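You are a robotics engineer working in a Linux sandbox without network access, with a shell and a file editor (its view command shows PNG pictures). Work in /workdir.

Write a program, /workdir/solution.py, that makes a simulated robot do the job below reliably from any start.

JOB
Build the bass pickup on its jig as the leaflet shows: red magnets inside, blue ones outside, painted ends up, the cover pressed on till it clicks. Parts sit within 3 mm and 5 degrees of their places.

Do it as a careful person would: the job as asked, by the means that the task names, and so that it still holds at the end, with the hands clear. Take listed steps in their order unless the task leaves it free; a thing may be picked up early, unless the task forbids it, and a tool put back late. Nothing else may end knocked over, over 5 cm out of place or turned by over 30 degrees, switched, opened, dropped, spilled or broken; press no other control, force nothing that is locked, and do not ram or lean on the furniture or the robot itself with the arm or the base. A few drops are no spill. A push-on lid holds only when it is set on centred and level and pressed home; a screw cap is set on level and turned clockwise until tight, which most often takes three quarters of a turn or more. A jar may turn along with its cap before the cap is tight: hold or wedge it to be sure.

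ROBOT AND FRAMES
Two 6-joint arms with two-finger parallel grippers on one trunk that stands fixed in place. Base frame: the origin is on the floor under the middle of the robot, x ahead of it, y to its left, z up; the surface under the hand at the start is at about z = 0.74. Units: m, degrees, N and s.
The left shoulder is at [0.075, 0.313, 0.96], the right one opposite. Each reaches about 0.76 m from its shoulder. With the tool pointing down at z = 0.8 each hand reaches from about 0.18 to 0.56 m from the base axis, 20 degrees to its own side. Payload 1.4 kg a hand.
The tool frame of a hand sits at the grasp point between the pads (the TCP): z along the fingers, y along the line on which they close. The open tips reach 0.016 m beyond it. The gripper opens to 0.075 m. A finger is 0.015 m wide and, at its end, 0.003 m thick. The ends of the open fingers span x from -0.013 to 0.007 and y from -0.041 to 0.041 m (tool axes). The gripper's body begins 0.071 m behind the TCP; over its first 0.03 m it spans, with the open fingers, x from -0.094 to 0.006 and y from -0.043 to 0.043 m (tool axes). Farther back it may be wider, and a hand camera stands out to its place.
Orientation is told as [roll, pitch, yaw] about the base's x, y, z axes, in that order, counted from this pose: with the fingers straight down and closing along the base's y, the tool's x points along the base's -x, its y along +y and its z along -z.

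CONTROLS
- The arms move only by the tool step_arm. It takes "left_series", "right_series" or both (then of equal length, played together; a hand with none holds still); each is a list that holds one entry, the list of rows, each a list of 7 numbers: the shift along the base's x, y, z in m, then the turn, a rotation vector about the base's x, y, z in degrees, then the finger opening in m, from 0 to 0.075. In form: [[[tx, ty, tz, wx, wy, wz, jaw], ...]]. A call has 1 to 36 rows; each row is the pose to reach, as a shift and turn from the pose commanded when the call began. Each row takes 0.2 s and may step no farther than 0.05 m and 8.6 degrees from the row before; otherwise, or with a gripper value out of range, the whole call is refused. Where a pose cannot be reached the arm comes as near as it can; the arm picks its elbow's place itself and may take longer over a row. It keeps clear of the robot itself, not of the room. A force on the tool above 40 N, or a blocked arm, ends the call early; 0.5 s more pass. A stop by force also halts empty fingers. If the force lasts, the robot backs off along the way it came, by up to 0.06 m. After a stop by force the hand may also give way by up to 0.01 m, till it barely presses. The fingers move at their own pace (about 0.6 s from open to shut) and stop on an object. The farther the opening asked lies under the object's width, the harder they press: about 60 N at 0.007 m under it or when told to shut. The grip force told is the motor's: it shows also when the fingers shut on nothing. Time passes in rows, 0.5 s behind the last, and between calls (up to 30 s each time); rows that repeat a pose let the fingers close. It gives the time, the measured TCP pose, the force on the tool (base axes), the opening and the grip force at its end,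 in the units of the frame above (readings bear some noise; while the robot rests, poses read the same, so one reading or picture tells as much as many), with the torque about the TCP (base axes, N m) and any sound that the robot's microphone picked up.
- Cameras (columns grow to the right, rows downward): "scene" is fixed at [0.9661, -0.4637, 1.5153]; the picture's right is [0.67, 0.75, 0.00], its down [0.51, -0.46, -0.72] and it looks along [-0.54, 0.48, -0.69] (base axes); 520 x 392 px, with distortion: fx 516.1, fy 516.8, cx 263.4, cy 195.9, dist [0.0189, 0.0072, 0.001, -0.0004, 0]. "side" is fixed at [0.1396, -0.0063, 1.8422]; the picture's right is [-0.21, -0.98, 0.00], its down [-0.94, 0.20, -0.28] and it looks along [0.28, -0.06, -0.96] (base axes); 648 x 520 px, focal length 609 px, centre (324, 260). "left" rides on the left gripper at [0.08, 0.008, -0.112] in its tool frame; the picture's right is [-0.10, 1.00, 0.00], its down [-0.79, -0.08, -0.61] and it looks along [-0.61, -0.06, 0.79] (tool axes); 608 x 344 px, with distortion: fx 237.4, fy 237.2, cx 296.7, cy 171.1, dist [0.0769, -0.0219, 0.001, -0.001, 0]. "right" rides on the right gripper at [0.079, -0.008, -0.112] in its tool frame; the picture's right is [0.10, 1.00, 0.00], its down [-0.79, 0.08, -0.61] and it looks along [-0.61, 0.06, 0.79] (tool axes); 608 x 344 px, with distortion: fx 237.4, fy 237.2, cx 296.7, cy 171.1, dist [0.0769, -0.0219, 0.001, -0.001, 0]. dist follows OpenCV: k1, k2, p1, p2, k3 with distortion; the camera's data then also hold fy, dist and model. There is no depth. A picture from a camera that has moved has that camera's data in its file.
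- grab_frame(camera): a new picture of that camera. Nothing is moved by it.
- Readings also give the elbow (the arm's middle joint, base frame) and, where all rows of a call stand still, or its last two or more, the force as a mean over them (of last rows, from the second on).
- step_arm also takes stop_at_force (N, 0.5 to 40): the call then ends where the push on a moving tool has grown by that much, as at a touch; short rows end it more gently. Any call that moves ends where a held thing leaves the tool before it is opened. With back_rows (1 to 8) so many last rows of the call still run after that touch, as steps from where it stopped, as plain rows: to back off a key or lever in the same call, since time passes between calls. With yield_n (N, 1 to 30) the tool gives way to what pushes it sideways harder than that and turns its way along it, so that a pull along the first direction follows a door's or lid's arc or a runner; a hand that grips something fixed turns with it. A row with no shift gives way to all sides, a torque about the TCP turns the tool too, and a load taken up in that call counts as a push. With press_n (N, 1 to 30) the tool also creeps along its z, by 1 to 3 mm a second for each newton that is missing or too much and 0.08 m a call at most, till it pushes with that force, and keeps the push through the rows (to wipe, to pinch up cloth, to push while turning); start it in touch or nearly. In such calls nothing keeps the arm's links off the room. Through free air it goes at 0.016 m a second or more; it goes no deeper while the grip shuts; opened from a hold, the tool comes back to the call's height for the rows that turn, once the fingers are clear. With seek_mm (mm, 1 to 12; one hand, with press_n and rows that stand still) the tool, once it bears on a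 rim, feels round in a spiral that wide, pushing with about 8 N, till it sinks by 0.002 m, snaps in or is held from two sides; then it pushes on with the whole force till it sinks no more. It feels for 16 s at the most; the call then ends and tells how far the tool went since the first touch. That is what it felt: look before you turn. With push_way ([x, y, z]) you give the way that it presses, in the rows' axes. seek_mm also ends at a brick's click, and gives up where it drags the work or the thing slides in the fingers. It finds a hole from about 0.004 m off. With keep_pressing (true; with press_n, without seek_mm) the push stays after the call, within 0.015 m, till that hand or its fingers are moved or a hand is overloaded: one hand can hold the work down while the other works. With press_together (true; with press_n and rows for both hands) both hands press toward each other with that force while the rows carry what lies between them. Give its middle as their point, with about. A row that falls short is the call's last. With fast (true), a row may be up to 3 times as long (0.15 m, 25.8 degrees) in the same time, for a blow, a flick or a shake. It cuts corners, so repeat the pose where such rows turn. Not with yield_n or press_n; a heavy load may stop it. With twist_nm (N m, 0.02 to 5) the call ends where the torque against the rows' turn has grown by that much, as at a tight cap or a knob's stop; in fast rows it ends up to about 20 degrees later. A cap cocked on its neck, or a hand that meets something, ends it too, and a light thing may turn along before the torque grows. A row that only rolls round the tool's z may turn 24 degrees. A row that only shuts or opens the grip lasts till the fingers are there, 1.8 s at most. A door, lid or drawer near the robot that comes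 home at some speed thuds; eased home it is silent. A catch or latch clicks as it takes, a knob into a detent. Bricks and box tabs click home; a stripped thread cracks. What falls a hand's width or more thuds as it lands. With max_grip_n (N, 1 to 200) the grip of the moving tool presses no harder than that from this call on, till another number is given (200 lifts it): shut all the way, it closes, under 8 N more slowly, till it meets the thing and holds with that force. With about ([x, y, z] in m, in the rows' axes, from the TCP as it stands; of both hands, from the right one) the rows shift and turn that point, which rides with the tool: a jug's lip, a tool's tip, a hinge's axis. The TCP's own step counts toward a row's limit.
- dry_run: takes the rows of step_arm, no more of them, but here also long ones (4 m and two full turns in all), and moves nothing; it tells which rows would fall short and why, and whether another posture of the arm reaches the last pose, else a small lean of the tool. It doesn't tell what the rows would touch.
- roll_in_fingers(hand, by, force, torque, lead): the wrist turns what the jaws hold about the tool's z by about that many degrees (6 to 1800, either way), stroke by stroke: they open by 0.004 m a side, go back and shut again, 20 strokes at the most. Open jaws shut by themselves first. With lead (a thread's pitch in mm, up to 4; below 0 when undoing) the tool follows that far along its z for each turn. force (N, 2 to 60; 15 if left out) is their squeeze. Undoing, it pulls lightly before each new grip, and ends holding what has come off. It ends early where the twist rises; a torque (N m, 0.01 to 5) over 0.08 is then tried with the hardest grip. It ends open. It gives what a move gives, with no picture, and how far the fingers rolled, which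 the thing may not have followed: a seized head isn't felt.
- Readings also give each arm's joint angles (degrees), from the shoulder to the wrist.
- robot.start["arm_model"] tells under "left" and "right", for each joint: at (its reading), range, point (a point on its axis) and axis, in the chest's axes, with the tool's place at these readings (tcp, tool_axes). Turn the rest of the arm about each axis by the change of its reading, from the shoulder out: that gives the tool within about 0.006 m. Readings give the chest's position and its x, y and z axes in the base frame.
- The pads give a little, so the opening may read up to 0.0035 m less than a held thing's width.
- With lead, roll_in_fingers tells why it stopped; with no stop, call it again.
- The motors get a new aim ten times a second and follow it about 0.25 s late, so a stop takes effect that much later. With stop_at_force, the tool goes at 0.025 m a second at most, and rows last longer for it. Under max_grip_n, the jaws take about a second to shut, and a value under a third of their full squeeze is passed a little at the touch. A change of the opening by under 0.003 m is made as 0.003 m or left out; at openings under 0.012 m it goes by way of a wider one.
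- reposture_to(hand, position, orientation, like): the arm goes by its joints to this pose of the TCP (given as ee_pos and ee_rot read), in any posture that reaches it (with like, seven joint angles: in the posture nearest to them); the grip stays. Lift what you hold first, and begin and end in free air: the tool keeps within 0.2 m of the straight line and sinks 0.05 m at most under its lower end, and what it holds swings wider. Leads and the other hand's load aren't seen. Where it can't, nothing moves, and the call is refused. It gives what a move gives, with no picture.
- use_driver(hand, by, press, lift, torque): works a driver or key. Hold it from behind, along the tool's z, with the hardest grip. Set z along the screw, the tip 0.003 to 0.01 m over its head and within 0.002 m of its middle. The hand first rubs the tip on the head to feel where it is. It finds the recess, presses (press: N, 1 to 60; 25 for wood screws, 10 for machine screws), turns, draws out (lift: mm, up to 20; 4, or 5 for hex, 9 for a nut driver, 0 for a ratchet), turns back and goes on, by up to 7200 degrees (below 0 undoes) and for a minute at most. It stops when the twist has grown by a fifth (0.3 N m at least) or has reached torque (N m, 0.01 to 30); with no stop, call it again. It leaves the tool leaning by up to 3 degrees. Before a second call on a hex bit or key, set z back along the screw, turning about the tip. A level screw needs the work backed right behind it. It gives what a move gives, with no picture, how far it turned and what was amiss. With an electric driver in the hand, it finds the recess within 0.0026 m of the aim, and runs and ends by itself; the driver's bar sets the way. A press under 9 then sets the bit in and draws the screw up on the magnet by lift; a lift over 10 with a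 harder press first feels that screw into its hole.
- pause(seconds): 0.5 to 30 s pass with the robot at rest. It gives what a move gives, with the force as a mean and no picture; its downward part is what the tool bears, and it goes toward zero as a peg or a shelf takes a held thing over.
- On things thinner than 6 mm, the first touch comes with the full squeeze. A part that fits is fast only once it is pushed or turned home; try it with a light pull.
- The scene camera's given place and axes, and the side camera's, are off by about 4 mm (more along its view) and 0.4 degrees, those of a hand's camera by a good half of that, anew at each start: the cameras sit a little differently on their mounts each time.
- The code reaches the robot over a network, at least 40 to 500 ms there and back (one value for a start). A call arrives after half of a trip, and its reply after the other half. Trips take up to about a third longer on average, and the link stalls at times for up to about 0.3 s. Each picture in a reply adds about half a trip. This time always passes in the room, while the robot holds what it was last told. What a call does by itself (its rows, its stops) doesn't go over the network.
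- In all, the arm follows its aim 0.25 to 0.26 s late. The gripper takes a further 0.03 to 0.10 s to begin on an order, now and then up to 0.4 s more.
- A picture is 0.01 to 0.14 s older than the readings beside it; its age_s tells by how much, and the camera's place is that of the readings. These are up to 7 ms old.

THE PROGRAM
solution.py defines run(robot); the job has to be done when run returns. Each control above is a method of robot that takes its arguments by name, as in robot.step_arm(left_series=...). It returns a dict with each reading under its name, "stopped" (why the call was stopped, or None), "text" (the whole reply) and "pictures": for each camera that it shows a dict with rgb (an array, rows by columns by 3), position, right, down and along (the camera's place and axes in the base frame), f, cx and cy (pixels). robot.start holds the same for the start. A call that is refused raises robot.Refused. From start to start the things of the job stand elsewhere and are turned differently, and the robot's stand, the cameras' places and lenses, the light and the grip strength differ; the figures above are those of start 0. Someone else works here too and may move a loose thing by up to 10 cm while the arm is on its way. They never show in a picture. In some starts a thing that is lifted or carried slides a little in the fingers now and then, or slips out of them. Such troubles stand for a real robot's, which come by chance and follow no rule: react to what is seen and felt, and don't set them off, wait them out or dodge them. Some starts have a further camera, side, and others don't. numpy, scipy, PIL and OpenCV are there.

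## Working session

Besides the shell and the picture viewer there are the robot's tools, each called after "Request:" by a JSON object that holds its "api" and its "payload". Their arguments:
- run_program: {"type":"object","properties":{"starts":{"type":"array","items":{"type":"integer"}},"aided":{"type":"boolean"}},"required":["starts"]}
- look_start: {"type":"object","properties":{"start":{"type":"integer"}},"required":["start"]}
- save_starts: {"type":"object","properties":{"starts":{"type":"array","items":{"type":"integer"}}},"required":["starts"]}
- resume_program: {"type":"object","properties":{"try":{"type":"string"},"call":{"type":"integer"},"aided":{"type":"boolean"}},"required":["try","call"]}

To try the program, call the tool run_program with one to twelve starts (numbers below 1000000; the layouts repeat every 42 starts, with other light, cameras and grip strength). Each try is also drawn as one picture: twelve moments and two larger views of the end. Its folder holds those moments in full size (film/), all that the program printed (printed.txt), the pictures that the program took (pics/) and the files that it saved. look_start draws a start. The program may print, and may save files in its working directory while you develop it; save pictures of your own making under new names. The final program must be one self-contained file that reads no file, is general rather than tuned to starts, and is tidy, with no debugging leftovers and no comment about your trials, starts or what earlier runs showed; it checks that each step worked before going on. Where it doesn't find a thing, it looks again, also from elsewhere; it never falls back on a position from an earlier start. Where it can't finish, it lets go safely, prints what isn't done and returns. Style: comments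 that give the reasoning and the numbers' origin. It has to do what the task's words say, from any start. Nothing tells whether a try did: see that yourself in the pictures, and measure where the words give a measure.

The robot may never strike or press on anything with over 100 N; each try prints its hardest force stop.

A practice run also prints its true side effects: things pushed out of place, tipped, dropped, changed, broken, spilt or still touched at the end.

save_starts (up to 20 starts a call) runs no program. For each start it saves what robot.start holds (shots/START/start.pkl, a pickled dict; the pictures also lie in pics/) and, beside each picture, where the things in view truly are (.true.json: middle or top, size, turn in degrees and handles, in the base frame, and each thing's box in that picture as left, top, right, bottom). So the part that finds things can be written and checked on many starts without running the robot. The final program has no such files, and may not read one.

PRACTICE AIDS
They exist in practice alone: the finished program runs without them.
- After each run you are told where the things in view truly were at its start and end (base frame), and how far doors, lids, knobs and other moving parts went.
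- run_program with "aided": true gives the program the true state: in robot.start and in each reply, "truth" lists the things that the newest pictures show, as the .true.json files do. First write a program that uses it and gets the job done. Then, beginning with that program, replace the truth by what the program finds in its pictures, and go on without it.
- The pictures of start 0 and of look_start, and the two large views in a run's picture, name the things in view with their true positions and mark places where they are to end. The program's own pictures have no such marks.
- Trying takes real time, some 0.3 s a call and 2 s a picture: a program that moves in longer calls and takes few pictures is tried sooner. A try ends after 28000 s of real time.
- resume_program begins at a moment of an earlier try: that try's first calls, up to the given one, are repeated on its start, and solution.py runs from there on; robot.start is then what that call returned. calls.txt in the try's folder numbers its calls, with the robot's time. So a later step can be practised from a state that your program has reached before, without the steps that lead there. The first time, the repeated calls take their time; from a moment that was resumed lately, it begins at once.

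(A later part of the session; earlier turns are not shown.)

```bash
cd /workdir && cat src/1_base* src/3_arm*
```

```text
"""Builds the bass pickup on its jig: baseplate, coil, magnets, top plate, cover.

The holes leave about 0.3 mm of play and their lead-ins catch about 1 mm, while the arms'
readings are off by degrees and their joints stick and slip. So every part is measured by its
edges in a hand camera, and a held part is steered onto its seat as both are seen in one picture.

Lengths are in mm and angles in radians; they are converted only where the robot is called.
Poses are 4x4 matrices. A "twist" is a small move (shift, turn) in the moved thing's own axes.
"""
import re
from contextlib import suppress
from itertools import product

import cv2
import numpy as np
from scipy.linalg import block_diag
from scipy.ndimage import gaussian_filter1d
from scipy.spatial.transform import Rotation

DEG = np.pi / 180
TABLE = 740.0                       # height of the table top, from the task
UP = np.array([0.0, 0.0, 1.0])
inv = np.linalg.inv
norm = np.linalg.norm


class Trouble(Exception):
    """A step did not work out; the message says what was noticed."""


# ---------------------------------------------------------------- geometry

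def rigid(shift=(0, 0, 0), turn=(0, 0, 0)):
    """Pose(s) from shift(s) and rotation vector(s)."""
    shift, turn = np.broadcast_arrays(np.asarray(shift, float), np.asarray(turn, float))
    poses = np.tile(np.eye(4), shift.shape[:-1] + (1, 1))
    poses[..., :3, :3] = Rotation.from_rotvec(turn.reshape(-1, 3).copy()).as_matrix().reshape(shift.shape + (3,))
    poses[..., :3, 3] = shift
    return poses


def from_twist(twist):
    return rigid(twist[..., :3], twist[..., 3:])


def turn_of(pose):
    matrix = pose[..., :3, :3]
    return Rotation.from_matrix(matrix.reshape(-1, 3, 3).copy()).as_rotvec().reshape(matrix.shape[:-1])


def to_twist(pose):
    return np.concatenate([pose[..., :3, 3], turn_of(pose)], -1)


def apply(pose, points):
    """The points (n x 3) moved by one pose or by each of many."""
    return np.asarray(points, float) @ np.swapaxes(pose[..., :3, :3], -1, -2) + pose[..., None, :3, 3]


def point(pose, local):
    return pose[..., :3, :3] @ np.asarray(local, float) + pose[..., :3, 3]


def flat(x, y, z, yaw=0.0):
    return rigid((x, y, z), (0, 0, yaw))


def yaw_of(pose):
    return np.arctan2(pose[1, 0], pose[0, 0])


def tilt_of(pose):
    return np.arccos(np.clip(pose[..., 2, 2], -1, 1))


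def lifted(pose, height):
    return rigid((0, 0, height)) @ pose


def drawn_back(tool, distance):
    """The tool's pose(s) as nearly straight up as goes without moving along the closing line."""
    up = UP - tool[..., :3, 1] * tool[..., 2:3, 1]
    return rigid(distance * up / norm(up, axis=-1, keepdims=True)) @ tool


def carried(source, target):
    """The matrix that turns a twist of the source pose into that of a target fixed to it."""
    relative = inv(target) @ source
    turn = relative[:3, :3]
    return np.block([[turn, np.cross(relative[:3, 3], turn.T).T], [np.zeros((3, 3)), turn]])


def spread(*sigmas):
    """Covariance of a twist from three deviations in mm and three in degrees."""
    return np.diag(np.square(np.array(sigmas) * [1, 1, 1, DEG, DEG, DEG]))


FINGERS_DOWN = np.diag([-1.0, 1.0, -1.0, 1.0])      # the tool's axes at zero roll, pitch and yaw


def tool_pose(position, yaw=0.0, lean=0.0):
    """Fingers down, then leant about their closing line (above 0 the camera rises)."""
    return rigid(position, (0, 0, yaw)) @ rigid(turn=(0, lean, 0)) @ FINGERS_DOWN


# ---------------------------------------------------------------- what things look like

class Shape:
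    """A rigid thing as points on its edges. The origin is the middle of its underside, x runs
    along it and z is up. Each point has the edge's direction and the normals of the two faces
    that meet there, which tell from where the edge is seen. skin: points, with normals, that
    have the thing's colour; halo: points just outside its outline, which should not."""

    def __init__(self, size, colour, corner=0.0, kind="plate"):
        self.size, self.colour, self.corner = np.array(size, float), colour, corner
        self.kind = kind            # "plate", or for a magnet "upright" or "lying"
        self.holes, self.posts, self.in_air = [], [], self
        self.swell = 0.15           # pixels by which blur may move the whole outline in or out
        self.edges, self.skin, self.halo = np.zeros((0, 17)), np.zeros((0, 6)), np.zeros((0, 6))

    def add_edge(self, points, along, face_a, face_b, crease=True, depth=0.0):
        """crease: shows also where both faces are in sight. depth: height of the wall under
        (or, below 0, over) the edge, whose other rim blurs into it when seen from above."""
        columns = [np.broadcast_to(c, points.shape) for c in (points, along, face_a, face_b, -depth * UP)]
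        extra = np.tile([float(crease), float(depth < 0)], (len(points), 1))
        self.edges = np.vstack([self.edges, np.hstack(columns + [extra])])

    def add_rim(self, points, normals, height, depth, crease, foot_shows):
        along = np.cross(UP, normals)
        self.add_edge(points + height * UP, along, UP, normals, crease, depth)
        if foot_shows:
            self.add_edge(points, along, -UP, normals, False, -depth)

    def corners(self, margin=0.0):
        half = self.size[:2] / 2 + margin
        return np.array([(a * half[0], b * half[1], z) for a in (-1, 1) for b in (-1, 1) for z in (0, self.size[2])])


def ring(count):
    angles = (np.arange(count) + 0.5) * 2 * np.pi / count
    return np.c_[np.cos(angles), np.sin(angles), np.zeros(count)]


def rectangle(length, width, corner, pitch):
    """Points round a rectangle with round corners, and the outward normal at each."""
    inner = np.array([length / 2 - corner, width / 2 - corner, 0])
    normals = [ring(12)] if corner else []
    points = [np.sign(n) * inner + n * corner for n in normals]
    for axis in (0, 1):
        count = max(int(2 * inner[1 - axis] / pitch), min(7, int(inner[1 - axis])))
        run = np.outer((np.arange(count) + 0.5) / count * 2 - 1, np.eye(3)[1 - axis] * inner[1 - axis])
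        for outward in (np.eye(3)[axis], -np.eye(3)[axis]):
            points.append(run + outward * (inner[axis] + corner))
            normals.append(np.tile(outward, (count, 1)))
    return np.vstack(points), np.vstack(normals)


def slab(size, corner, colour, holes=(), posts=(), shaded=True):
    """A plate with round corners, holes (x, y, radius) and posts on its top (x, y, length,
    width, height). shaded: its walls look unlike its top."""
    shape = Shape(size, colour, corner)
    shape.holes, shape.posts = holes, posts
    length, width, height = size
    points, normals = rectangle(length, width, corner, length / 36)
    shape.halo = np.vstack([np.c_[points + margin * normals + z * UP, way * normals][start::4]
                            for margin, start in ((3, 0), (9, 2)) for z, way in ((0, 1), (height, -1))])
    shape.add_rim(points, normals, height, shaded * height, shaded, True)
    for x, y, radius in holes:
        outward = ring(14 if radius > 4 else 6)
        shape.add_rim(outward * radius + (x, y, 0), -outward, height, 0, shaded, not shaded)
    for x, y, long, wide, high in posts:
        if wide > 5:                # a pin is too thin for its two sides to be told apart
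            points, normals = rectangle(long, wide, 0, 8)
            shape.add_rim(points + (x, y, 0), normals, height + high, 0, True, False)
    shape.skin = np.array([(x, y, height, *UP) for x in np.linspace(3 - length / 2, length / 2 - 3, 12)
                           for y in np.linspace(3 - width / 2, width / 2 - 3, 4)
                           if all(np.hypot(x - a, y - b) > radius + 1.5 for a, b, radius in holes)])
    return shape


def rod(length, colour, foot_shows=False, sides_show=False):
    """A magnet: 12 mm thick, its painted end 4.6 mm long with a 1.2 mm chamfer."""
    shape = Shape((12, 12, length), colour, 6, "upright")
    shape.swell, out = 0.5, ring(24)
    along, slope = np.cross(UP, out), (out + UP) / np.sqrt(2)
    shape.add_edge(out * 4.8 + length * UP, along, UP, slope, False)
    shape.add_edge(out * 4.2 + length * UP, along, out - 0.45 * UP, out - 0.45 * UP)    # where, seen aslant, the shade changes
    shape.add_edge(out * 6 + (length - 1.2) * UP, along, slope, out, False)
    shape.add_edge(out * 6 + (length - 4.6) * UP, along, out, out)
    for height in [length - 2.9] + sides_show * list(np.linspace(2, length - 6, 6)):
        shape.add_edge(out * 6 + height * UP, UP, out + 0.13 * along, out - 0.13 * along, False)
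    if foot_shows:
        shape.add_edge(out * 5.5, along, -UP, out, False)
    shape.skin = np.vstack([np.c_[out * 3 + length * UP, out * 0 + UP], np.c_[out * 6 + (length - 2.5) * UP, out]])
    shape.halo = np.vstack([np.c_[out * 8 + (length - 7) * UP, out], np.c_[out * 8 + length * UP, -out]])
    return shape


def upright_rod(length, colour):
    """Upright, the bare steel mirrors the table and gives no edges to trust. In the air its
    foot stands out from what is behind it."""
    shape = rod(length, colour)
    shape.in_air = rod(length, colour, foot_shows=True)
    return shape


def lying_rod(length, colour):
    """On its side, with the painted end toward -x, it mirrors the ceiling and its sides show."""
    shape, pose = rod(length, colour, sides_show=True), rigid((length / 2, 0, 6), (0, -np.pi / 2, 0))
    shape.size, shape.corner, shape.kind = shape.size[::-1], 0.0, "lying"
    for table in (shape.edges[:, :15], shape.skin, shape.halo):
        table[:] = (table.reshape(-1, 3) @ pose[:3, :3].T).reshape(table.shape)
        table[:, :3] += pose[:3, 3]
    return shape


# Sizes are as measured on the parts; the leaflet gives the order and the colours.
BORES = (-29.25, -9.75, 9.75, 29.25)
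JIG = slab((159.3, 88.6, 15), 0, "grey", posts=[(x, 0, 4, 4, 12) for x in (-58, 58)])
BASEPLATE = slab((130.2, 42.2, 5), 5.4, "brass", [(x, 0, 2.25) for x in (-58, 58)], [(x, 0, 3.5, 3.5, 10) for x in (-42, 42)])
COIL = slab((94.6, 29.25, 14), 7.6, "copper", [(x, 0, 6.15) for x in BORES] + [(x, 0, 1.95) for x in (-42, 42)])
TOP_PLATE = slab((96, 30, 4), 6.35, "black", [(x, 0, 6.5) for x in BORES], shaded=False)
COVER = slab((103, 37.1, 21), 5.3, "cream", [(x, 0, 6.75) for x in BORES])
UPRIGHT_MAGNET = {"blue": upright_rod(23, "blue"), "red": upright_rod(26, "red")}
LYING_MAGNET = {"blue": lying_rod(23, "blue"), "red": lying_rod(26, "red")}
PLATE_BOARD = slab((200, 149.5, 10), 6.3, "slate", posts=[(-33, y, 121.6, 7.7, 7) for y in (-19.5, 31.4)])
MAGNET_BOARD = slab((170, 135, 12), 6.7, "slate", [(x, -30, 6.6) for x in (-66, -22, 22, 66)])
MAGNET_HOLE_DEPTH = 7.0
WEIGHT = {"brass": 2.3, "copper": 1.4, "black": 0.15, "cream": 0.25, "red": 0.2, "blue": 0.2}     # N

# Colours as logarithms relative to the table's wood, which takes out each camera's cast and gain.
# The ranges are those measured on the parts, glare included. "Pink" is red + 0.65 blue: the
# wood's grain leaves it unchanged, so it tells pale brass and copper from the table.
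COLOURS = {     # red/green, blue/green, pink, green
    "wood": ((-0.08, 0.13), (-0.16, 0.13), (-0.045, 0.06), (-0.8, 0.25)),
    "grey": ((-0.26, -0.08), (0.2, 0.46), (-0.02, 0.12), (-0.9, 0.6)),
    "paper": ((-0.26, -0.08), (0.16, 0.46), (-0.06, 0.12), (-0.6, 0.8)),
    "slate": ((-0.5, -0.24), (0.3, 0.6), (-0.15, 0.03), (-1.0, 0.2)),
    "brass": ((-0.17, 0.15), (-0.75, 0.19), (-0.45, -0.045), (-0.6, 0.7)),
    "copper": ((-0.1, 0.45), (-0.35, 0.26), (0.07, 0.33), (-0.7, 0.6)),
    "cream": ((-0.22, -0.09), (0.16, 0.33), (-0.05, 0.06), (0.12, 0.8)),
    "black": ((-0.33, 0.0), (0.1, 0.55), (-0.1, 0.2), (-2.5, -0.6)),
    "red": ((0.25, 3.0), (0.05, 0.8), (0.45, 4.0), (-2.5, 0.2)),
    "blue": ((-2.0, -0.25), (0.64, 2.0), (-0.5, 0.5), (-2.0, 0.2)),
}
COLOUR_SOFTNESS = np.float32([0.03, 0.04, 0.02, 0.1])

# One finger in the tool's axes, measured from pictures of it, as cross-sections from the tip
# back: z, x of its back edge, x of its front (camera) edge, thickness.
FINGER = np.array([(16, -9, 6, 2.9), (5, -14, 6, 4.9), (-11.3, -26, 6, 7.85), (-23, -39, 6, 12.7),
                   (-38, -60, 6, 19), (-50, -95, 7, 23.5), (-66, -95, 7, 25)], float)
TIP_CORNERS = np.array([(6.0, 0, 16), (-9, 0, 16)])     # the line on which the fingers end
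FINGERTIP = TIP_CORNERS.mean(0)


def lower_corner(lean):
    return TIP_CORNERS[1 * (lean > 0)]


def finger_section(z, gap, side):
    """The corners of a finger's cross-section: inner back, inner front, outer front, outer back."""
    back, front, thick = (np.interp(-z, -FINGER[:, 0], column) for column in FINGER.T[1:])
    inner, outer = side * gap / 2, side * (gap / 2 + thick)
    return np.array([(back, inner, z), (front, inner, z), (front, outer, z), (back, outer, z)])


def finger_shape(gap):
    """The outline of the open fingers' ends as their own camera sees it. The inner line is that
    of a rounded edge, so it has its own measured points."""
    shape = Shape((0, 0, 0), None)
    facing = np.array([1.0, 0, 0])
    for side in (-1, 1):
        inner = [(np.interp(z, (-18, 0, 3, 12), (-28.7, -17.3, -14.9, -6.7)), side * gap / 2, z) for z in range(10, -13, -2)]
        outer = [finger_section(z, gap, side)[2] for z in range(13, -30, -3)]
        end = [(5.9, side * (gap / 2 + y), 16) for y in np.linspace(1.2, 2, 5)]
        for line in map(np.array, (inner, outer, end)):
            shape.add_edge(line, np.gradient(line, axis=0), facing, -facing)
    return shape


def hand_spheres(*gaps):
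    """Spheres (middle, radius) that fill the hand, in the tool's axes, with the fingers at each of
    the gaps. Body and camera are larger than measured by a few mm, to keep that far off."""
    spheres = [(x, y, -82, 22) for x in (-77, -45, -12) for y in (-37, 0, 37)]
    spheres += [(45, 0, -110, 22), (97, 8, -113, 28), (97, -8, -113, 28), (-44, 0, -130, 40)]
    for gap, z in product(gaps, (14.5, 10, 5, -1, -8, -17, -28, -40, -52)):
        (back, inner, _), _, (front, outer, _), _ = finger_section(z, gap, 1)
        radius = (outer - inner) / 2
        spheres += [(x, side * (inner + radius), z, radius) for x in np.linspace(back + radius, front - radius, 4) for side in (-1, 1)]
    return np.array(spheres)


# ---------------------------------------------------------------- the arms

JOINTS = [0, 1, 3, 4, 5, 6]         # of the seven readings the third is no joint

# How far each joint trails its aim while it slides (friction over stiffness), as measured.
LAG = np.array([0.45, 1.35, 0.8, 0.7, 0.72, 0.65]) * DEG
SHOULDER, WRIST = np.eye(6)[1], np.array([0, 0, 0, 1, 1, 1])
STIFFNESS = np.array([80, 80, 80, 10, 10, 10]) * 1000.0     # N mm per radian, from pushes on the table


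class Offsets:
    """What is to be added to the readings of six joints."""

    def __init__(self, covariance):
        self.values, self.covariance = np.zeros(6), covariance

    def nudge(self, change):
        self.values = self.values + change

< truncated lines 312-351 >
... pose at joint angles q (... x 6), and each joint's axis and a point on it."""
        pose, axes, points = np.eye(4), [], []
        angles = (q - self.zero)[..., None, None]
        for j, generator in enumerate(self.generators):
            angle = angles[..., j, :, :]
            pose = pose @ (np.eye(4) + np.sin(angle) * generator + (1 - np.cos(angle)) * (generator @ generator))
            axes.append(pose[..., :3, :3] @ self.axes[j])
            points.append(point(pose, self.points[j]))
        return pose @ self.rest, np.stack(axes, -2), np.stack(points, -2)

    def inverse(self, poses, q=None):
        """Joint angles for the pose(s), regardless of limits, and how far they miss (mm).
        Without a first guess it starts from a bent arm that points at the pose. Steps are
        damped by the error itself, lest they fold the elbow over."""
        if q is None:
            reach = poses[..., :2, 3] - self.points[0, :2]
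            swing = -np.arctan2(reach[..., 1], reach[..., 0])
            roll = swing + np.arctan2(poses[..., 0, 1], poses[..., 1, 1])
            q = np.stack(np.broadcast_arrays(swing, 50 * DEG, 75 * DEG, 55 * DEG, 90 * DEG, roll), -1)
        for _ in range(25):
            pose, axes, points = self.forward(q)
            error = np.concatenate([(poses - pose)[..., :3, 3], 200 * turn_of(poses @ np.swapaxes(pose * [1, 1, 1, 0], -1, -2))], -1)
            if np.abs(error).max() < 0.01:
                break
            rates = np.concatenate([np.cross(axes, pose[..., None, :3, 3] - points), 200 * axes], -1)
            damping = (5 + 0.4 * (error ** 2).sum(-1))[..., None, None] * np.eye(6)
            q = q + np.linalg.solve(rates @ np.swapaxes(rates, -1, -2) + damping, rates @ error[..., None])[..., 0]
        return (q + np.pi) % (2 * np.pi) - np.pi, norm(error, axis=-1)

    def true(self, q=None):
        """The true joint angles at the readings q (by default the present ones)."""
        return (self.q if q is None else q) + self.bias.values + self.sag.values

    def pose(self, q=None):
        """Where the tool truly is when the joints read q."""
        return self.forward(self.true(q))[0]

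    def rates(self, target, angles):
        """The twist of a pose that rides with the tool, per unit turn of each joint."""
        _, axes, points = self.forward(angles)
        return np.hstack([np.cross(axes, target[:3, 3] - points) @ target[:3, :3], axes @ target[:3, :3]]).T

    def joints(self, poses, near=None):
        """The readings at which the tool is truly at the pose(s), and the room left to the
        nearest limit in degrees (below 0: out of reach). The elbow is straight at 14 degrees;
        within 12 degrees of that it no longer governs the reach, so that counts as its limit."""
        shift = self.bias.values + self.sag.values
        q, miss = self.inverse(poses, None if near is None else near + shift)
        q = q - shift
        low, high = q + np.minimum(shift, 0), q + np.maximum(shift, 0)      # of reading and true angle
        room = np.minimum(low - self.limits[:, 0], self.limits[:, 1] - high).min(-1)
        room = np.minimum(room, (low[..., 2] - 26 * DEG) / 2)
        return q, np.where(miss < 0.5, room / DEG, -99.0)

    def spheres(self, q, in_tool):
        """Spheres that ride with the tool, in the room, and the wrist's motor on either side."""
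        pose, axes, _ = self.forward(self.true(q))
        motors = point(pose, (-44, 0, -166))[..., None, :] + np.array([[-65], [65]]) * axes[..., 4:5, :]
        middles = np.concatenate([apply(pose, in_tool[:, :3]), motors], -2)
        return np.concatenate([middles, np.broadcast_to(np.r_[in_tool[:, 3], 36, 36][:, None], middles.shape[:-1] + (1,))], -1)

    # -- readings and pictures

    def call(self, control, **arguments):
        try:
            return getattr(self.robot, control)(**arguments)
        except self.robot.Refused as refusal:
            raise Trouble(f"{control} was refused: {refusal}") from None

    def take_reading(self, reply):
        self.reply = reply
        self.q = np.array(reply[self.name + "_joint angles"])[JOINTS] * DEG
        self.gap = 1000 * reply[self.name + "_finger_gap"]
        self.snapped |= bool(re.search("heard:.*(snap|click)", reply.get("text", "")))

    def take_picture(self, picture):
        """The camera's place, as told with a picture, shows whether a joint has slipped since the
        last reading. Its told place on the tool is the mean of all so far. It truly sits a few mm
        off that; its picture of the wide open fingers tells by how much."""
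        axes = np.transpose([picture["right"], picture["down"], picture["along"]])
        camera = rigid(1000 * np.array(picture["position"]), turn_of(axes))
        tool = self.forward(self.q)[0]
        self.told_mounts.append(to_twist(inv(tool) @ camera))
        told = from_twist(np.mean(self.told_mounts, 0))
        rates, doubt = self.rates(tool, self.q), spread(0.4, 0.4, 0.4, 0.03, 0.03, 0.03) / (0.15 * DEG) ** 2
        self.q = self.q + rates.T @ np.linalg.solve(rates @ rates.T + doubt, to_twist(inv(tool) @ camera @ inv(told)))
        if not self.mount_seen:
            fit = View(picture).fit(finger_shape(self.gap), inv(told), spread(2.5, 2.5, 2.5, 0.1, 0.1, 0.1))
            self.mount_seen = self.gap > 70 and fit.edges > 0.85
            self.mount = inv(fit.pose) if self.mount_seen else told

    def look(self):
        """Takes a picture. The share of the offsets that goes with posture and load fades as
        these change; the baseplate's weight about doubles it."""
        picture = self.call("grab_frame", camera=self.name)["pictures"][self.name]
        self.take_picture(picture)
        (q, weight), self.last_seen = self.last_seen, (self.q.copy(), self.weight)
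        self.sag.covariance = np.eye(6) * ((0.3 + 0.13 * self.weight) * DEG) ** 2
        self.belief.fade(self.sag, np.exp(-0.015 - np.abs(self.q - q).max() / (40 * DEG) - abs(self.weight - weight) / 2))
        view = View(picture, (self.mount, self.gap), self.wood)
        view.pose, self.wood = self.pose() @ self.mount, view.wood
        rates = self.rates(view.pose, self.true())
        self.belief.add(view, spread(0.05, 0.05, 0.05, 0.01, 0.01, 0.01), (self.bias, rates), (self.sag, rates))
        return view

    # -- moves

    def send(self, aims, **options):
        """Gives the joints these aims, one per row. Returns whether all rows ran."""
        chain = [self.aim]
        for aim in aims:            # a row may be 50 mm and 8.6 degrees long
            step = to_twist(inv(self.forward(chain[-1])[0]) @ self.forward(aim)[0])
            chain += list(np.linspace(chain[-1], aim, int(max(norm(step[:3]) / 45, norm(step[3:]) / (7.5 * DEG))) + 2)[1:])
        chain = np.array(chain[1:])
        while len(chain):           # a call has 36 rows at most, and its turns stay unambiguous
            poses = self.forward(chain[:36])[0]
            turns = turn_of(poses @ inv(self.command)) / DEG
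            count = np.r_[norm(turns, axis=1) > 100, True].argmax()
            rows = np.c_[(poses - self.command)[:, :3, 3] / 1000, turns, np.full(len(poses), self.opening / 1000)]
            self.take_reading(self.call("step_arm", **{self.name + "_series": [rows[:count].tolist()]}, **options))
            self.aim, self.command, chain = chain[count - 1], poses[count - 1], chain[count:]
            if self.reply["stopped"] or "out of reach" in self.reply["text"]:
                self.aim, self.command, self.command_known = self.q.copy(), self.forward(self.q)[0], False
                return False
        return True

    def follow(self, path, pace=30.0, free=True):
        """Goes along a path of readings at up to pace mm a row, easing in and out. Each joint's
        aim leads by its lag, so that the joint itself keeps to the path. The lags differ by a third
        between arms and postures, so they are learnt from moves that end in free air."""
        path = np.vstack([self.q, path])
        poses = self.forward(path)[0]
        steps = to_twist(inv(poses[:-1]) @ poses[1:])
        along = np.r_[0, np.cumsum(np.maximum(norm(steps[:, :3], axis=1), 250 * norm(steps[:, 3:], axis=1)) + 1e-6)]
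        count = int(1.3 * along[-1] / pace) + 4
        speeds = np.minimum(np.minimum(np.arange(1, count + 1) / 2, np.arange(count, 0, -1) ** 2 / 16), 1)
        marks = np.r_[0, np.cumsum(speeds)] / speeds.sum() * along[-1]
        rows = np.transpose([np.interp(marks, along, joint) for joint in path.T])
        aims, ways, runs = [], np.zeros(6), np.zeros(6)
        for row, step in zip(rows[1:], np.diff(rows, axis=0)):
            ways = np.where(np.abs(step) > 0.01 * DEG, np.sign(step), ways)
            runs = np.where(runs * ways > 0, runs, 0) + step
            aims.append(self.within_limits(row + self.bearing(row) + ways * self.lags[(ways > 0) * 1, range(6)]))
        done = self.send(aims + aims[-1:])
        if done and free:
            self.learn_lags(0.3 * np.array([-1 * (runs < -0.8 * DEG), runs > 0.8 * DEG]) * (rows[-1] - self.q))
        return done

    def learn_lags(self, changes):
        self.lags = np.clip(self.lags + changes, 0.3 * LAG, 2 * LAG)

    def lead(self, q, local, force):
        """How far the aims must lead the joints to exert a force at a point of the tool."""
        pose, axes, points = self.forward(self.true(q))
        return (np.cross(point(pose, local) - points, force) * axes).sum(1) / STIFFNESS

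    @property
    def weight(self):
        return WEIGHT[self.load.shape.colour] if self.load else 0.0

    def bearing(self, q):
        """The lead that bears the part in the hand; the robot bears its own weight by itself."""
        return self.lead(q, self.hold[:3, 3], self.weight * UP) if self.load else np.zeros(6)

    def settle_command(self):
        """Rows count from the commanded pose, which isn't told. At the start and after a stop of
        either arm it is near the measured one; a move by the joints to there makes it exact."""
        if not self.command_known:
            self.aim, self.command, self.command_known = self.q.copy(), self.forward(self.q)[0], True
            angles = Rotation.from_matrix((self.command @ FINGERS_DOWN)[:3, :3]).as_euler("xyz", degrees=True)
            with suppress(Trouble):         # it is refused close to the robot's body
                self.take_reading(self.call("reposture_to", hand=self.name, position=(self.command[:3, 3] / 1000).tolist(),
                                            orientation=angles.tolist(), like=self.reply[self.name + "_joint angles"]))

    def within_limits(self, q):
        return np.clip(q, *(self.limits + [0.3 * DEG, -0.3 * DEG]).T)

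    def within_reach(self, pose):
        """The pose, drawn toward the shoulder as far as it takes to reach it with ease."""
        poses = rigid(np.outer(np.linspace(0, 0.5, 26), (self.points[0] - pose[:3, 3]) * (1, 1, 0))) @ pose
        return poses[(self.joints(poses)[1] > 7).argmax()]

    def line(self, start, end):
        """The readings along the straight line between two poses, without those that take a
        straight elbow, and as far as the limits allow."""
        turn, shift = turn_of(end @ inv(start)), (end - start)[:3, 3]
        shares = np.linspace(0, 1, int(norm(shift) / 12) + 3)[1:, None]
        poses = rigid(turn=shares * turn) @ start
        poses[:, :3, 3] = start[:3, 3] + shares * shift
        q, room = self.joints(poses)
        return self.within_limits(q[(room > -99) & (q[:, 2] > 20 * DEG)])

    def slide_to(self, pose, pace=12.0, free=True):
        return self.follow(np.vstack([self.q, self.line(self.pose(), pose)]), pace, free)

    def trim(self, change):
        """Turns wrist joints by less than they would jump if simply told to. Their aims swing
        about the goal, ever less, which leaves them within 0.15 degrees of it. The other joints
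        are aimed at where they are, so they stick."""
        goal, moving = self.q + change, change != 0
        swings = np.r_[np.linspace(2.2, 1, 13) * (-1) ** np.arange(13), 0]
        leads = (self.lags[1] - self.lags[0]) / 2 + np.outer(swings, LAG)
        done = self.send(self.within_limits(goal + self.bearing(goal) + leads * moving))
        self.learn_lags(0.5 * np.outer((-1, 1), (goal - self.q) * moving))
        return done

    def dip(self, angle):
        """Lowers the hand by the shoulder alone."""
        aims = self.q + self.bearing(self.q) + np.outer([0.5, 0.85, 1, 1], SHOULDER * angle) + SHOULDER * self.lags[1]
        return self.send(self.within_limits(aims))

    def pushing(self, q, local, force):
        """The aims with which a point of the tool presses down. The joints are so soft that a
        hard push takes a command far beyond the tool, and at 150 mm the arm counts as blocked.
        So the push slants as much as it takes to stay under that, up to what friction holds."""
        def aims(vector):
            return self.within_limits(q + self.lead(q, local, vector) + SHOULDER * self.lags[1])

        def beyond(vector):
            return (self.forward(aims(vector))[0] - self.forward(q)[0])[:3, 3]

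        outward = -beyond(-force * UP) * (1, 1, 0)
        for slant in np.arange(0, 0.51, 0.025):
            vector = force * (slant * outward / norm(outward) - UP)
            if norm(beyond(vector)) < 138:
                break
        note_swell(self, None, (slant, norm(beyond(vector))))
        return aims(vector)

    def push(self, local, force, change=np.zeros(6), wiggle=0.0):
        """Presses down with a point of the tool, on what it touches or nearly so. With wiggle
        (in lags) the wrist's aims go round meanwhile, so that it yields to a lead-in."""
        aim, rounds = self.pushing(self.q + change, local, force), np.arange(12) * np.pi / 2
        circles = np.c_[np.zeros((12, 3)), np.cos(rounds), np.sin(rounds), np.cos(0.75 * rounds)] * LAG * wiggle
        return self.send(self.within_limits(np.vstack([np.linspace(self.aim, aim, 4)[1:], aim + circles[:12 if wiggle else 1], aim])))

    def ease(self):
        """Takes back any push."""
        return self.send(self.within_limits(np.linspace(self.aim, self.q + self.bearing(self.q), 5)[1:]))

    def grip(self, opening, **options):
        """Moves the fingers alone, with the joints at ease; the rows give them time."""
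        self.opening = float(np.clip(opening, 0, 75))
        return self.send([self.within_limits(self.q)] * 4, **options)

    def body(self):
        """Spheres that fill the hand and points on the part in it, in the tool's axes."""
        spheres = hand_spheres(max(self.gap, self.opening))
        if self.load is None:
            return spheres
        length, width, height = self.load.shape.size
        box = [(x, y, z) for x in np.linspace(-length / 2, length / 2, 9) for y in (-width / 2, 0, width / 2) for z in (0, height)]
        return np.vstack([spheres, np.c_[apply(self.hold, box), np.zeros(len(box))]])
```

```bash
cd /workdir && cat src/4_world* src/5_plan*
```

```text
# ---------------------------------------------------------------- the things on the table

# How far a thing may be from where it is put down in the belief (x, y, z in mm, then degrees).
ANYWHERE_LEVEL = spread(40, 40, 0.2, 0.05, 0.05, 15)
GUESSED_LEVEL = spread(7, 7, 0.3, 0.2, 0.2, 5)          # from its patch of colour alone
GUESSED_LEANING = spread(7, 7, 6, 12, 10, 7)            # likewise, and perhaps propped on an edge
SIGHTED_LEVEL = spread(3, 3, 0.1, 0.05, 0.05, 2)        # from its edges, in one picture from afar
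SIGHTED_LEANING = spread(2, 2, 3, 6, 4, 3)
SIGHTED_UPRIGHT = spread(2.5, 2.5, 0.5, 0.3, 0.3, 0.01)
SIGHTED_LYING = spread(1.5, 2, 0.4, 0.01, 0.5, 8)
SEATED = spread(0.25, 0.25, 0.2, 0.3, 0.1, 0.25)        # the play of a part on its pins

STAND_EDGE = np.float32([160, 865])     # x and z up to which the robot keeps its hands off its stand


class Thing(Placed):
    def __init__(self, name, shape):
        self.name, self.shape = name, shape
        self.former = []            # the pose that it had when it was lost sight of, if any

    @property
    def heights(self):
        return apply(self.pose, self.shape.corners())[:, 2]

    def covers(self, place):
        """Whether a place lies over, in or under the thing."""
        return (np.abs(point(inv(self.pose), place)[:2]) < self.shape.size[:2] / 2 + 3).all()


class Bench:
    """What is known of the table and the things on it."""

    def __init__(self):
        self.belief = Belief()
        self.jig = Thing("jig", JIG)
        self.boards = [Thing("plate board", PLATE_BOARD), Thing("magnet board", MAGNET_BOARD)]
        self.plates = [Thing(name, shape) for name, shape in (("baseplate", BASEPLATE), ("coil", COIL), ("top plate", TOP_PLATE), ("cover", COVER))]
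        self.magnets = [Thing(colour + " magnet", UPRIGHT_MAGNET[colour]) for colour in ("blue", "red", "red", "blue")]
        self.leaflet = None

    def known(self):
        return [thing for thing in [self.jig] + self.boards + self.plates + self.magnets if thing.pose is not None]

    def put(self, thing, pose, covariance, beside=None):
        """Notes a thing at a pose that is known, within the covariance, relative to another."""
        sources = [(beside, carried(beside.pose, pose))] if beside else []
        thing.pose = pose
        self.belief.add(thing, covariance, *sources)

    def forget(self, thing):
        if thing.pose is not None:
            thing.former, thing.pose = [thing.pose], None
            self.belief.drop(thing)

    def blockers(self, view, target=None):
        """What may hide the target from above: all but that which it lies on."""
        lowest = TABLE if target is None or target.pose is None else target.heights.min()
        return view.held + [(thing.shape, inv(view.pose) @ thing.pose) for thing in self.known()
                            if thing is not target and thing.heights.max() > lowest + 3]

    def measure(self, view, thing, start=None, slack=np.zeros((6, 6))):
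        """Measures a thing and learns from it, if it is found where it may be; returns the fit.
        start: where in the camera it was sighted. slack: how far it may have been moved."""
        expected, blockers = inv(view.pose) @ thing.pose, self.blockers(view, thing)
        covariance = self.belief.between(view, thing)[1] + slack
        if start is None:
            fit = view.fit(thing.shape, expected, covariance, blockers)
        else:
            fit = view.polish(thing.shape, start, expected, covariance, blockers)
        surprise = to_twist(inv(expected) @ fit.pose)
        fit.surprise = surprise @ np.linalg.solve(covariance, surprise)
        if fit.good:
            self.belief.loosen(thing, slack)
            self.belief.learn(view, thing, fit)
        return fit

    def sight_jig(self, view):
        """Looks for the jig all over a picture whose camera may be degrees off. The patch of
        colour gives the direction to it well, but not the distance. A corner of the leaflet or
        of a board can pass for a corner of the jig, so at first most of it must show, amid wood."""
        jig, fits = self.jig, []
        for guess in patches([view], JIG, TABLE, 3):
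            guess = inv(view.pose) @ guess
            away = np.r_[inv(guess)[:3, 3], 0, 0, 0]
            fits.append(view.fit(JIG, guess, spread(5, 5, 2, 3, 3, 5) + np.outer(away, away) * 0.06 ** 2, self.blockers(view, jig)))
        for fit in sorted(fits, key=lambda fit: -fit.edges * fit.seen):
            if fit.good and fit.edges > 0.75 and fit.seen > 0.4:
                pose, wood = view.pose @ fit.pose, view.colour_at("wood", fit.pose, view.facing(JIG.halo, fit.pose, ()))
                if jig.pose is None and fit.edges > 0.85 and fit.seen > 0.65 and wood > 0.6:
                    self.put(jig, flat(*pose[:2, 3], TABLE, yaw_of(pose)), ANYWHERE_LEVEL)
                if jig.pose is not None and self.measure(view, jig, fit.pose).good:
                    return True
        return False

    def locate(self, views, shape, guesses, covariance):
        """The pose, near one of the guesses, that the views bear out best, and how well."""
        best = (None, 0.0)
        for guess in guesses:
            shown = [view.outline(shape, inv(view.pose) @ guess)[4] / norm((view.pose - guess)[:3, 3]) for view in views]
            nearest = [views[k] for k in np.argsort(shown)[::-1][:4] if shown[k] > 0]
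            for view in nearest[:3]:
                fit = view.fit(shape, inv(view.pose) @ guess, covariance, self.blockers(view))
                if fit.good:
                    pose, support = view.pose @ fit.pose, 0.0
                    for other in nearest:
                        expected = inv(other.pose) @ pose
                        check = other.polish(shape, expected, expected, spread(1.5, 1.5, 1.5, 0.7, 0.7, 0.7), self.blockers(other))
                        support += check.seen * (check.edges + 0.3 * check.colour - 0.6)
                    best = max(best, (pose, support), key=lambda found: found[1])
        return best

    def find_slabs(self, views):
        """Finds the plates and boards that aren't known. The boards come last, as the plates
        hide much of them. Whatever is found also helps to place the pictures."""
        for thing in self.plates + self.boards:
            if thing.pose is None:
                level = thing in self.boards
                guesses = thing.former + patches(views, thing.shape, TABLE if level else TABLE + 11, 3)
                pose, support = self.locate(views, thing.shape, guesses, GUESSED_LEVEL if level else GUESSED_LEANING)
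                if support > 0.3:
                    pose = flat(*pose[:2, 3], TABLE, yaw_of(pose)) if level else pose
                    self.put(thing, pose, SIGHTED_LEVEL if level else SIGHTED_LEANING, self.jig)
                    for view in views:
                        self.measure(view, thing)

    def footholds(self, place):
        """Where a magnet seen at about this place could have its foot: first on the topmost
        surface there, then in each hole that is near enough."""
        surface, holes = TABLE, []
        for thing in self.known():
            (x, y, _), (length, width, height) = point(inv(thing.pose), place), thing.shape.size
            if thing not in self.magnets and abs(x) < length / 2 - 1 and abs(y) < width / 2 - 1:
                surface = max(surface, point(thing.pose, (x, y, height))[2])
                bottom = height - MAGNET_HOLE_DEPTH if thing in self.boards else 0
                holes += [point(thing.pose, (a, b, bottom)) for a, b, radius in thing.shape.holes if radius > 6 and np.hypot(x - a, y - b) < 9.7]
        return [np.r_[place[:2], surface]] + holes

    def painted_ends(self, views, colour):
        """Points at which several views agree on a spot of the colour, the best borne out first."""
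        spots, found = [view.spots(colour) for view in views], []
        for view, pixels in zip(views, spots):
            for pixel in pixels:
                points = np.array([view.ground(pixel, TABLE + height) for height in range(2, 60, 2)])
                votes = np.zeros(len(points))
                for other, seen in zip(views, spots):
                    miss = norm(other.pixels(points)[:, None] - seen, axis=2).min(1, initial=99)
                    shown = other.shows(apply(inv(other.pose), points + UP), self.blockers(other))
                    near = norm(points - other.pose[:3, 3], axis=1) < 380
                    votes += np.where(miss < 5, 1 - (miss / 6) ** 2, -0.5 * shown * near)
                found.append((votes.max(), points[votes.argmax()]))
        return [place for votes, place in sorted(found, key=lambda item: -item[0]) if votes > 1.3]

    def find_magnets(self, views):
        """Finds the magnets that aren't known. One whose paint is near the floor is lying."""
        for colour, upright in UPRIGHT_MAGNET.items():
            wanted = [magnet for magnet in self.magnets if magnet.pose is None and magnet.shape.colour == colour]
            length = upright.size[2]
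            for place in self.painted_ends(views, colour) if wanted else []:
                ends = [point(magnet.pose, magnet.shape.skin[:, :3].mean(0)) for magnet in self.magnets if magnet.pose is not None]
                if not wanted or self.leaflet.covers(place) or any(norm((end - place)[:2]) < 10 for end in ends):
                    continue
                feet = self.footholds(place)
                foot = min(feet, key=lambda foot: abs(foot[2] + length - place[2]))
                if place[2] - foot[2] > length - 8:
                    wanted[0].shape = upright
                    self.put(wanted.pop(0), rigid(foot), SIGHTED_UPRIGHT, self.jig)
                    continue
                guesses = [flat(*feet[0], yaw) @ flat(length / 2 - 2, 0, 0) for yaw in np.arange(0, 360, 30) * DEG]
                pose, support = self.locate(views, LYING_MAGNET[colour], guesses, SIGHTED_LYING)
                if support > 0.3:
                    wanted[0].shape = LYING_MAGNET[colour]
                    self.put(wanted.pop(0), pose, SIGHTED_LYING, self.jig)

    def find_leaflet(self, views):
        """The leaflet's foot is the first band of paper beyond the jig that is wider than the
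        jig. Its ends are where wood is seen again; unseen table counts as leaflet."""
        paper = cv2.blur(top_view(views, "paper", TABLE), (3, 5), anchor=(1, 0))
        beyond = PLAN_X > self.jig.pose[0, 3] + 72
        rows = np.flatnonzero(beyond & ((paper > 0.55).sum(1) * PLAN_STEP > 260))
        foot, right, left = self.jig.pose[0, 3] + 80, PLAN_Y[0], PLAN_Y[-1]
        if len(rows):
            band = paper[rows[0] + 1]
            middle = np.median(PLAN_Y[paper[rows[0]] > 0.55])
            foot = PLAN_X[rows[0]] - 2
            right = PLAN_Y[(band < -0.5) & (PLAN_Y < middle)].max(initial=right)
            left = PLAN_Y[(band < -0.5) & (PLAN_Y > middle)].min(initial=left)
        # It leans back by 26 degrees and is 320 mm high; its stand is behind it.
        pose = rigid((foot, (left + right) / 2, TABLE), (0, 26 * DEG, 0)) @ rigid((75, 0, 0))
        self.leaflet = Thing("leaflet", Shape((150, left - right, 320), None))
        self.put(self.leaflet, pose, SEATED, self.jig)

    def clearance(self, spheres, but=None, table=TABLE):
        """The least distance between each set of spheres (... x n x 4: middle, radius) and the
        table, the robot's stand or anything on the table. Things count as boxes with round upright edges."""
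        middles, radii = np.float32(spheres[..., :3]), np.float32(spheres[..., 3])
        to_stand = norm((middles[..., ::2] - STAND_EDGE).clip(0), axis=-1)
        least = (np.minimum(middles[..., 2] - table, to_stand) - radii).min(-1)
        for thing in self.known() + [self.leaflet] * (self.leaflet is not None):
            (length, width, height), back = thing.shape.size, np.float32(inv(thing.pose))
            boxes = [(0, 0, height / 2, length, width, height, thing.shape.corner)]
            boxes += [(x, y, height + high / 2, long, wide, high, 0) for x, y, long, wide, high in thing.shape.posts]
            local = middles @ back[:3, :3].T + back[:3, 3]
            for box in np.float32(boxes) if thing is not but else []:
                x, y, z = np.moveaxis(np.abs(local - box[:3]) - box[3:6] / 2, -1, 0)
                side = np.hypot((x + box[6]).clip(0), (y + box[6]).clip(0)) - box[6]
                least = np.minimum(least, (np.hypot(side.clip(0), z.clip(0)) - radii).min(-1))
        return least


# ---------------------------------------------------------------- choosing how to hold a part

LEANS = np.arange(-52, 53, 4) * DEG
NEVER = 1e6                         # the cost of what can't be done
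DETOUR = 5.0                        # the cost of setting a part down on the way

# The openings that the fingers go through, beyond the part's width. Shut, the pads give by 2 mm.
PLAY_TO_TAKE = np.array([-2.0, 12.0])       # twice the arm's worst scatter a side
PLAY_TO_LEAVE = np.array([-2.0, 5.0])       # just clear of it, as the pads spring back


def symmetries(shape):
    """The turns about its upright axis that leave a part as it is."""
    return rigid(turn=np.outer(np.arange(0, 360, {"plate": 180, "upright": 15, "lying": 360}[shape.kind]) * DEG, UP))


def placings(shape):
    """The ways a part may be turned as it is brought to a seat, and the cost of each. A plate's
    holes take 4 degrees of slant about its length, which gains 13 mm of reach."""
    slants = np.array([0, -4, 4] if shape.kind == "plate" else [0]) * DEG
    turns = symmetries(shape)[:, None] @ rigid(turn=np.outer(slants, (1, 0, 0)))
    return turns.reshape(-1, 4, 4), np.tile(2.5 * (slants != 0), len(turns))


def grasps(shape):
    """The tool's poses in the part's axes (leans x kinds) and the cost of each. The fingers
    close across the part."""
    length, _, height = shape.size
    if shape.kind == "upright":
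        # Its axis should run through the pads, well up from their ends. Leant back, the camera
        # sees magnet and bore from the side, and their depth only badly.
        # Kinds: height on the axis, the depth behind the fingertips that meets it, cost.
        kinds = [(height - 6, 4.5, 0.0), (height - 4, 4.5, 0.7), (height - 7, 2, 1.5), (height - 7, 0, 3.0)]
        poses = [[tool_pose((0, 0, z), 0, lean) @ rigid(depth * UP - FINGERTIP) for z, depth, _ in kinds] for lean in LEANS]
        leaning = (LEANS / DEG - 4) / np.where(LEANS > 4 * DEG, 22, 12)
    elif shape.kind == "lying":
        # It is taken near its painted end, so that the hand stays off the table once it stands.
        # Kinds: place of the fingertips' lower corner along it, yaw, cost.
        kinds = [(x - length / 2, yaw, cost) for x, cost in ((3, 1.0), (6, 0.0), (11, 0.3)) for yaw in (0, np.pi)]
        poses = [[tool_pose((x, 0, 0.8), yaw, lean) @ rigid(-lower_corner(lean)) for x, yaw, _ in kinds] for lean in LEANS]
        leaning = LEANS / DEG / 30
    else:
        # Plates are best held a little toward the camera, which then sees past their near end, and
        # thin ones with the fingertips below their underside. One that is propped on an edge is
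        # met by the lower finger first, lest it slip off.
        # Kinds: place along and across the plate, height of the fingertips' lower corner, cost.
        levels = [(0, height - 11, 0.0), (0, height - 7, 1.0)]
        if height < 6:
            levels = [(0, -2, 0.0), (0, 0.4, 0.8), (-2.5, 1.3, 3.0), (2.5, 1.3, 3.0), (-2.5, 2.6, 5.0), (2.5, 2.6, 5.0)]
        kinds = [(x, y, z, cost + more) for x, cost in ((-10, 0), (-18, 0.4), (-2, 0.5), (8, 1.5), (-27, 2.5), (20, 4)) for y, z, more in levels]
        poses = [[tool_pose((x, y, z + 7.5 * abs(np.sin(lean))), 0, lean) @ rigid(-FINGERTIP) for x, y, z, _ in kinds] for lean in LEANS]
        leaning = LEANS / DEG / (14 if height < 6 else 20)
    return np.array(poses), np.array(kinds)[:, -1] + leaning[:, None] ** 2


def effort(bench, arm, tools, gaps, part):
    """The cost of coming down to each pose with the fingers at each of the gaps: NEVER if it is
    out of reach or the hand would touch anything but the part, and more the nearer either is.
    The last degrees of room are dear, as a closer look may move the goal by some mm."""
    shape, tools = tools.shape[:-2], tools.reshape(-1, 4, 4)
    costs, hand = np.full(len(tools), NEVER), hand_spheres(*gaps)
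    q, room = arm.joints(tools)
    open_ = np.flatnonzero(room > 1.5)
    if len(open_):
        open_ = open_[bench.clearance(arm.spheres(q[open_], hand), part) > -0.1]
    if len(open_):
        room = np.minimum(room[open_], arm.joints(drawn_back(tools[open_], 35), q[open_])[1] + 1)
        spheres, up = arm.spheres(q[open_], hand), (drawn_back(tools[open_], 1) - tools[open_])[:, None, :, 3]
        spare = np.min([bench.clearance(spheres + rise * up, part) for rise in (4, 14, 30)], 0)
        cost = (np.maximum(12 - room, 0) / 5) ** 2 + np.maximum(6.5 - room, 0) ** 2 + np.maximum(3.5 - spare, 0) ** 2 / 2
        costs[open_] = np.where((room > 1.5) & (spare > 0), cost, NEVER)
    return costs.reshape(shape)


class Seat:
    """Where a part of a colour goes, relative to the thing that bears it. entry: how far above
    that it meets the pins or the bore that guide it; 0 for a place on the table."""

    def __init__(self, colour, base, offset, entry=0.0):
        self.colour, self.base, self.offset, self.entry = colour, base, offset, entry

    @property
    def pose(self):
        return self.base.pose @ self.offset

    @property
    def drop(self):
        """How high over its seat the part is let go. One that is guided slides the last few mm,
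        which keeps the fingers off what lies under it and off the magnets beside it."""
        return (5.5 if self.colour in UPRIGHT_MAGNET else 3) if self.entry else 0.5

    def fitting(self, pose, shape):
        """That of the part's poses in the seat which is least turned from the given pose."""
        poses = self.pose @ symmetries(shape)
        return poses[norm(turn_of(inv(poses) @ pose), axis=1).argmin()]

    def offset_of(self, pose, shape):
        """How far a part in that pose is beside and above the seat, and how far it is turned."""
        off = to_twist(inv(self.fitting(pose, shape)) @ pose)
        return norm(off[:2]), off[2], norm(off[3:5] if shape.kind == "upright" else off[3:])


class Route:
    """One pick and place: the arm, the part's pose as it is taken (one of its symmetries), the
    tool's pose in those axes, and the seat."""

    def __init__(self, cost, arm, part, turn, grasp, seat):
        self.cost, self.arm, self.part, self.turn, self.grasp, self.seat = cost, arm, part, turn, grasp, seat

    @property
    def tool(self):
        return self.part.pose @ self.turn @ self.grasp


def table_seats(bench, part, posture=np.eye(4)):
    """Free places on the table between the robot and the jig, where both hands reach."""
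    places = np.array([(x, y, TABLE) for x in range(310, 480, 20) for y in range(-160, 161, 20)], float)
    spare = bench.clearance(np.c_[places + 5 * UP, np.zeros(len(places))][:, None], part, table=0)
    costs = norm(places[:, :2] - (400, 0), axis=1) - 2 * np.minimum(spare, 90)
    costs[spare < min(part.shape.size[0] / 2 + 20, spare.max())] = NEVER
    yaws, seats = np.arange(0, 360 / len(symmetries(part.shape)), 45) * DEG, []
    for _ in range(3):
        if costs.min() < NEVER:
            place = places[costs.argmin()]
            costs[norm(places - place, axis=1) < 70] = NEVER
            seats += [Seat(part.shape.colour, bench.jig, inv(bench.jig.pose) @ flat(*place, yaw) @ posture) for yaw in yaws]
    return seats


def goals(bench, part, seats):
    """Where a part is to go next. A lying magnet is first stood on the table. The hand can lean
    by under 40 degrees either way there, so the magnet is let go 14 degrees short of upright,
    on its foot's rim. It would topple from 23 degrees on; from 14 it rights itself."""
    if part.shape.kind == "lying":
        return table_seats(bench, part, rigid(turn=(0, 76 * DEG, 0)) @ flat(-part.shape.size[0] / 2, 0, 0))
    return [seat for seat in seats if seat.colour == part.shape.colour]


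def plan(bench, arms, parts, seats, chance):
    """The cheapest way to bring one of the parts to a seat of its colour. Where no grasp suits
    both ends, the route ends on the table, from where the part can be taken anew or by the other
    hand. chance(shape) gives random costs."""
    def costs(arm, part, poses, play):      # poses x leans x kinds
        return effort(bench, arm, poses[:, None, None] @ grasps(part.shape)[0], part.shape.size[1] + play, part)

    def best(arm, part, total, seat):
        turn, lean, kind = np.unravel_index(total.argmin(), total.shape)
        return Route(total.min(), arm, part, symmetries(part.shape)[turn], grasps(part.shape)[0][lean, kind], seat)

    takes, puts, routes, ends = {}, {}, [], {part: goals(bench, part, seats) for part in parts}
    for part in parts:
        turns, slanting = placings(part.shape)
        for arm in arms:
            take = costs(arm, part, part.pose @ symmetries(part.shape), PLAY_TO_TAKE) + grasps(part.shape)[1]
            takes[arm, part] = take + chance((len(LEANS), 1)) + chance(take.shape[2])
            for seat in ends[part]:
                if (arm, seat) not in puts:
                    put = costs(arm, part, lifted(seat.pose, seat.drop) @ turns, PLAY_TO_LEAVE)
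                    puts[arm, seat] = (put + slanting[:, None, None]).min(0) + chance(1)
                routes.append(best(arm, part, takes[arm, part] + puts[arm, seat], seat))
    if min(route.cost for route in routes) > DETOUR + 2:
        part = min(takes, key=lambda pair: takes[pair].min())[1]
        for rest in table_seats(bench, part):
            there = {arm: costs(arm, part, rest.pose @ symmetries(part.shape), PLAY_TO_TAKE).min(0) for arm in arms}
            onward = min((there[arm] + grasps(part.shape)[1] + puts[arm, seat]).min() for arm in arms for seat in ends[part])
            # Setting down goes with any grasp of a lean if it goes with the highest.
            down = {arm: cost if part.shape.kind == "lying" else cost.min(1, keepdims=True) for arm, cost in there.items()}
            routes += [best(arm, part, takes[arm, part] + down[arm] + onward + DETOUR, rest) for arm in arms]
    return min(routes, key=lambda route: route.cost)
```

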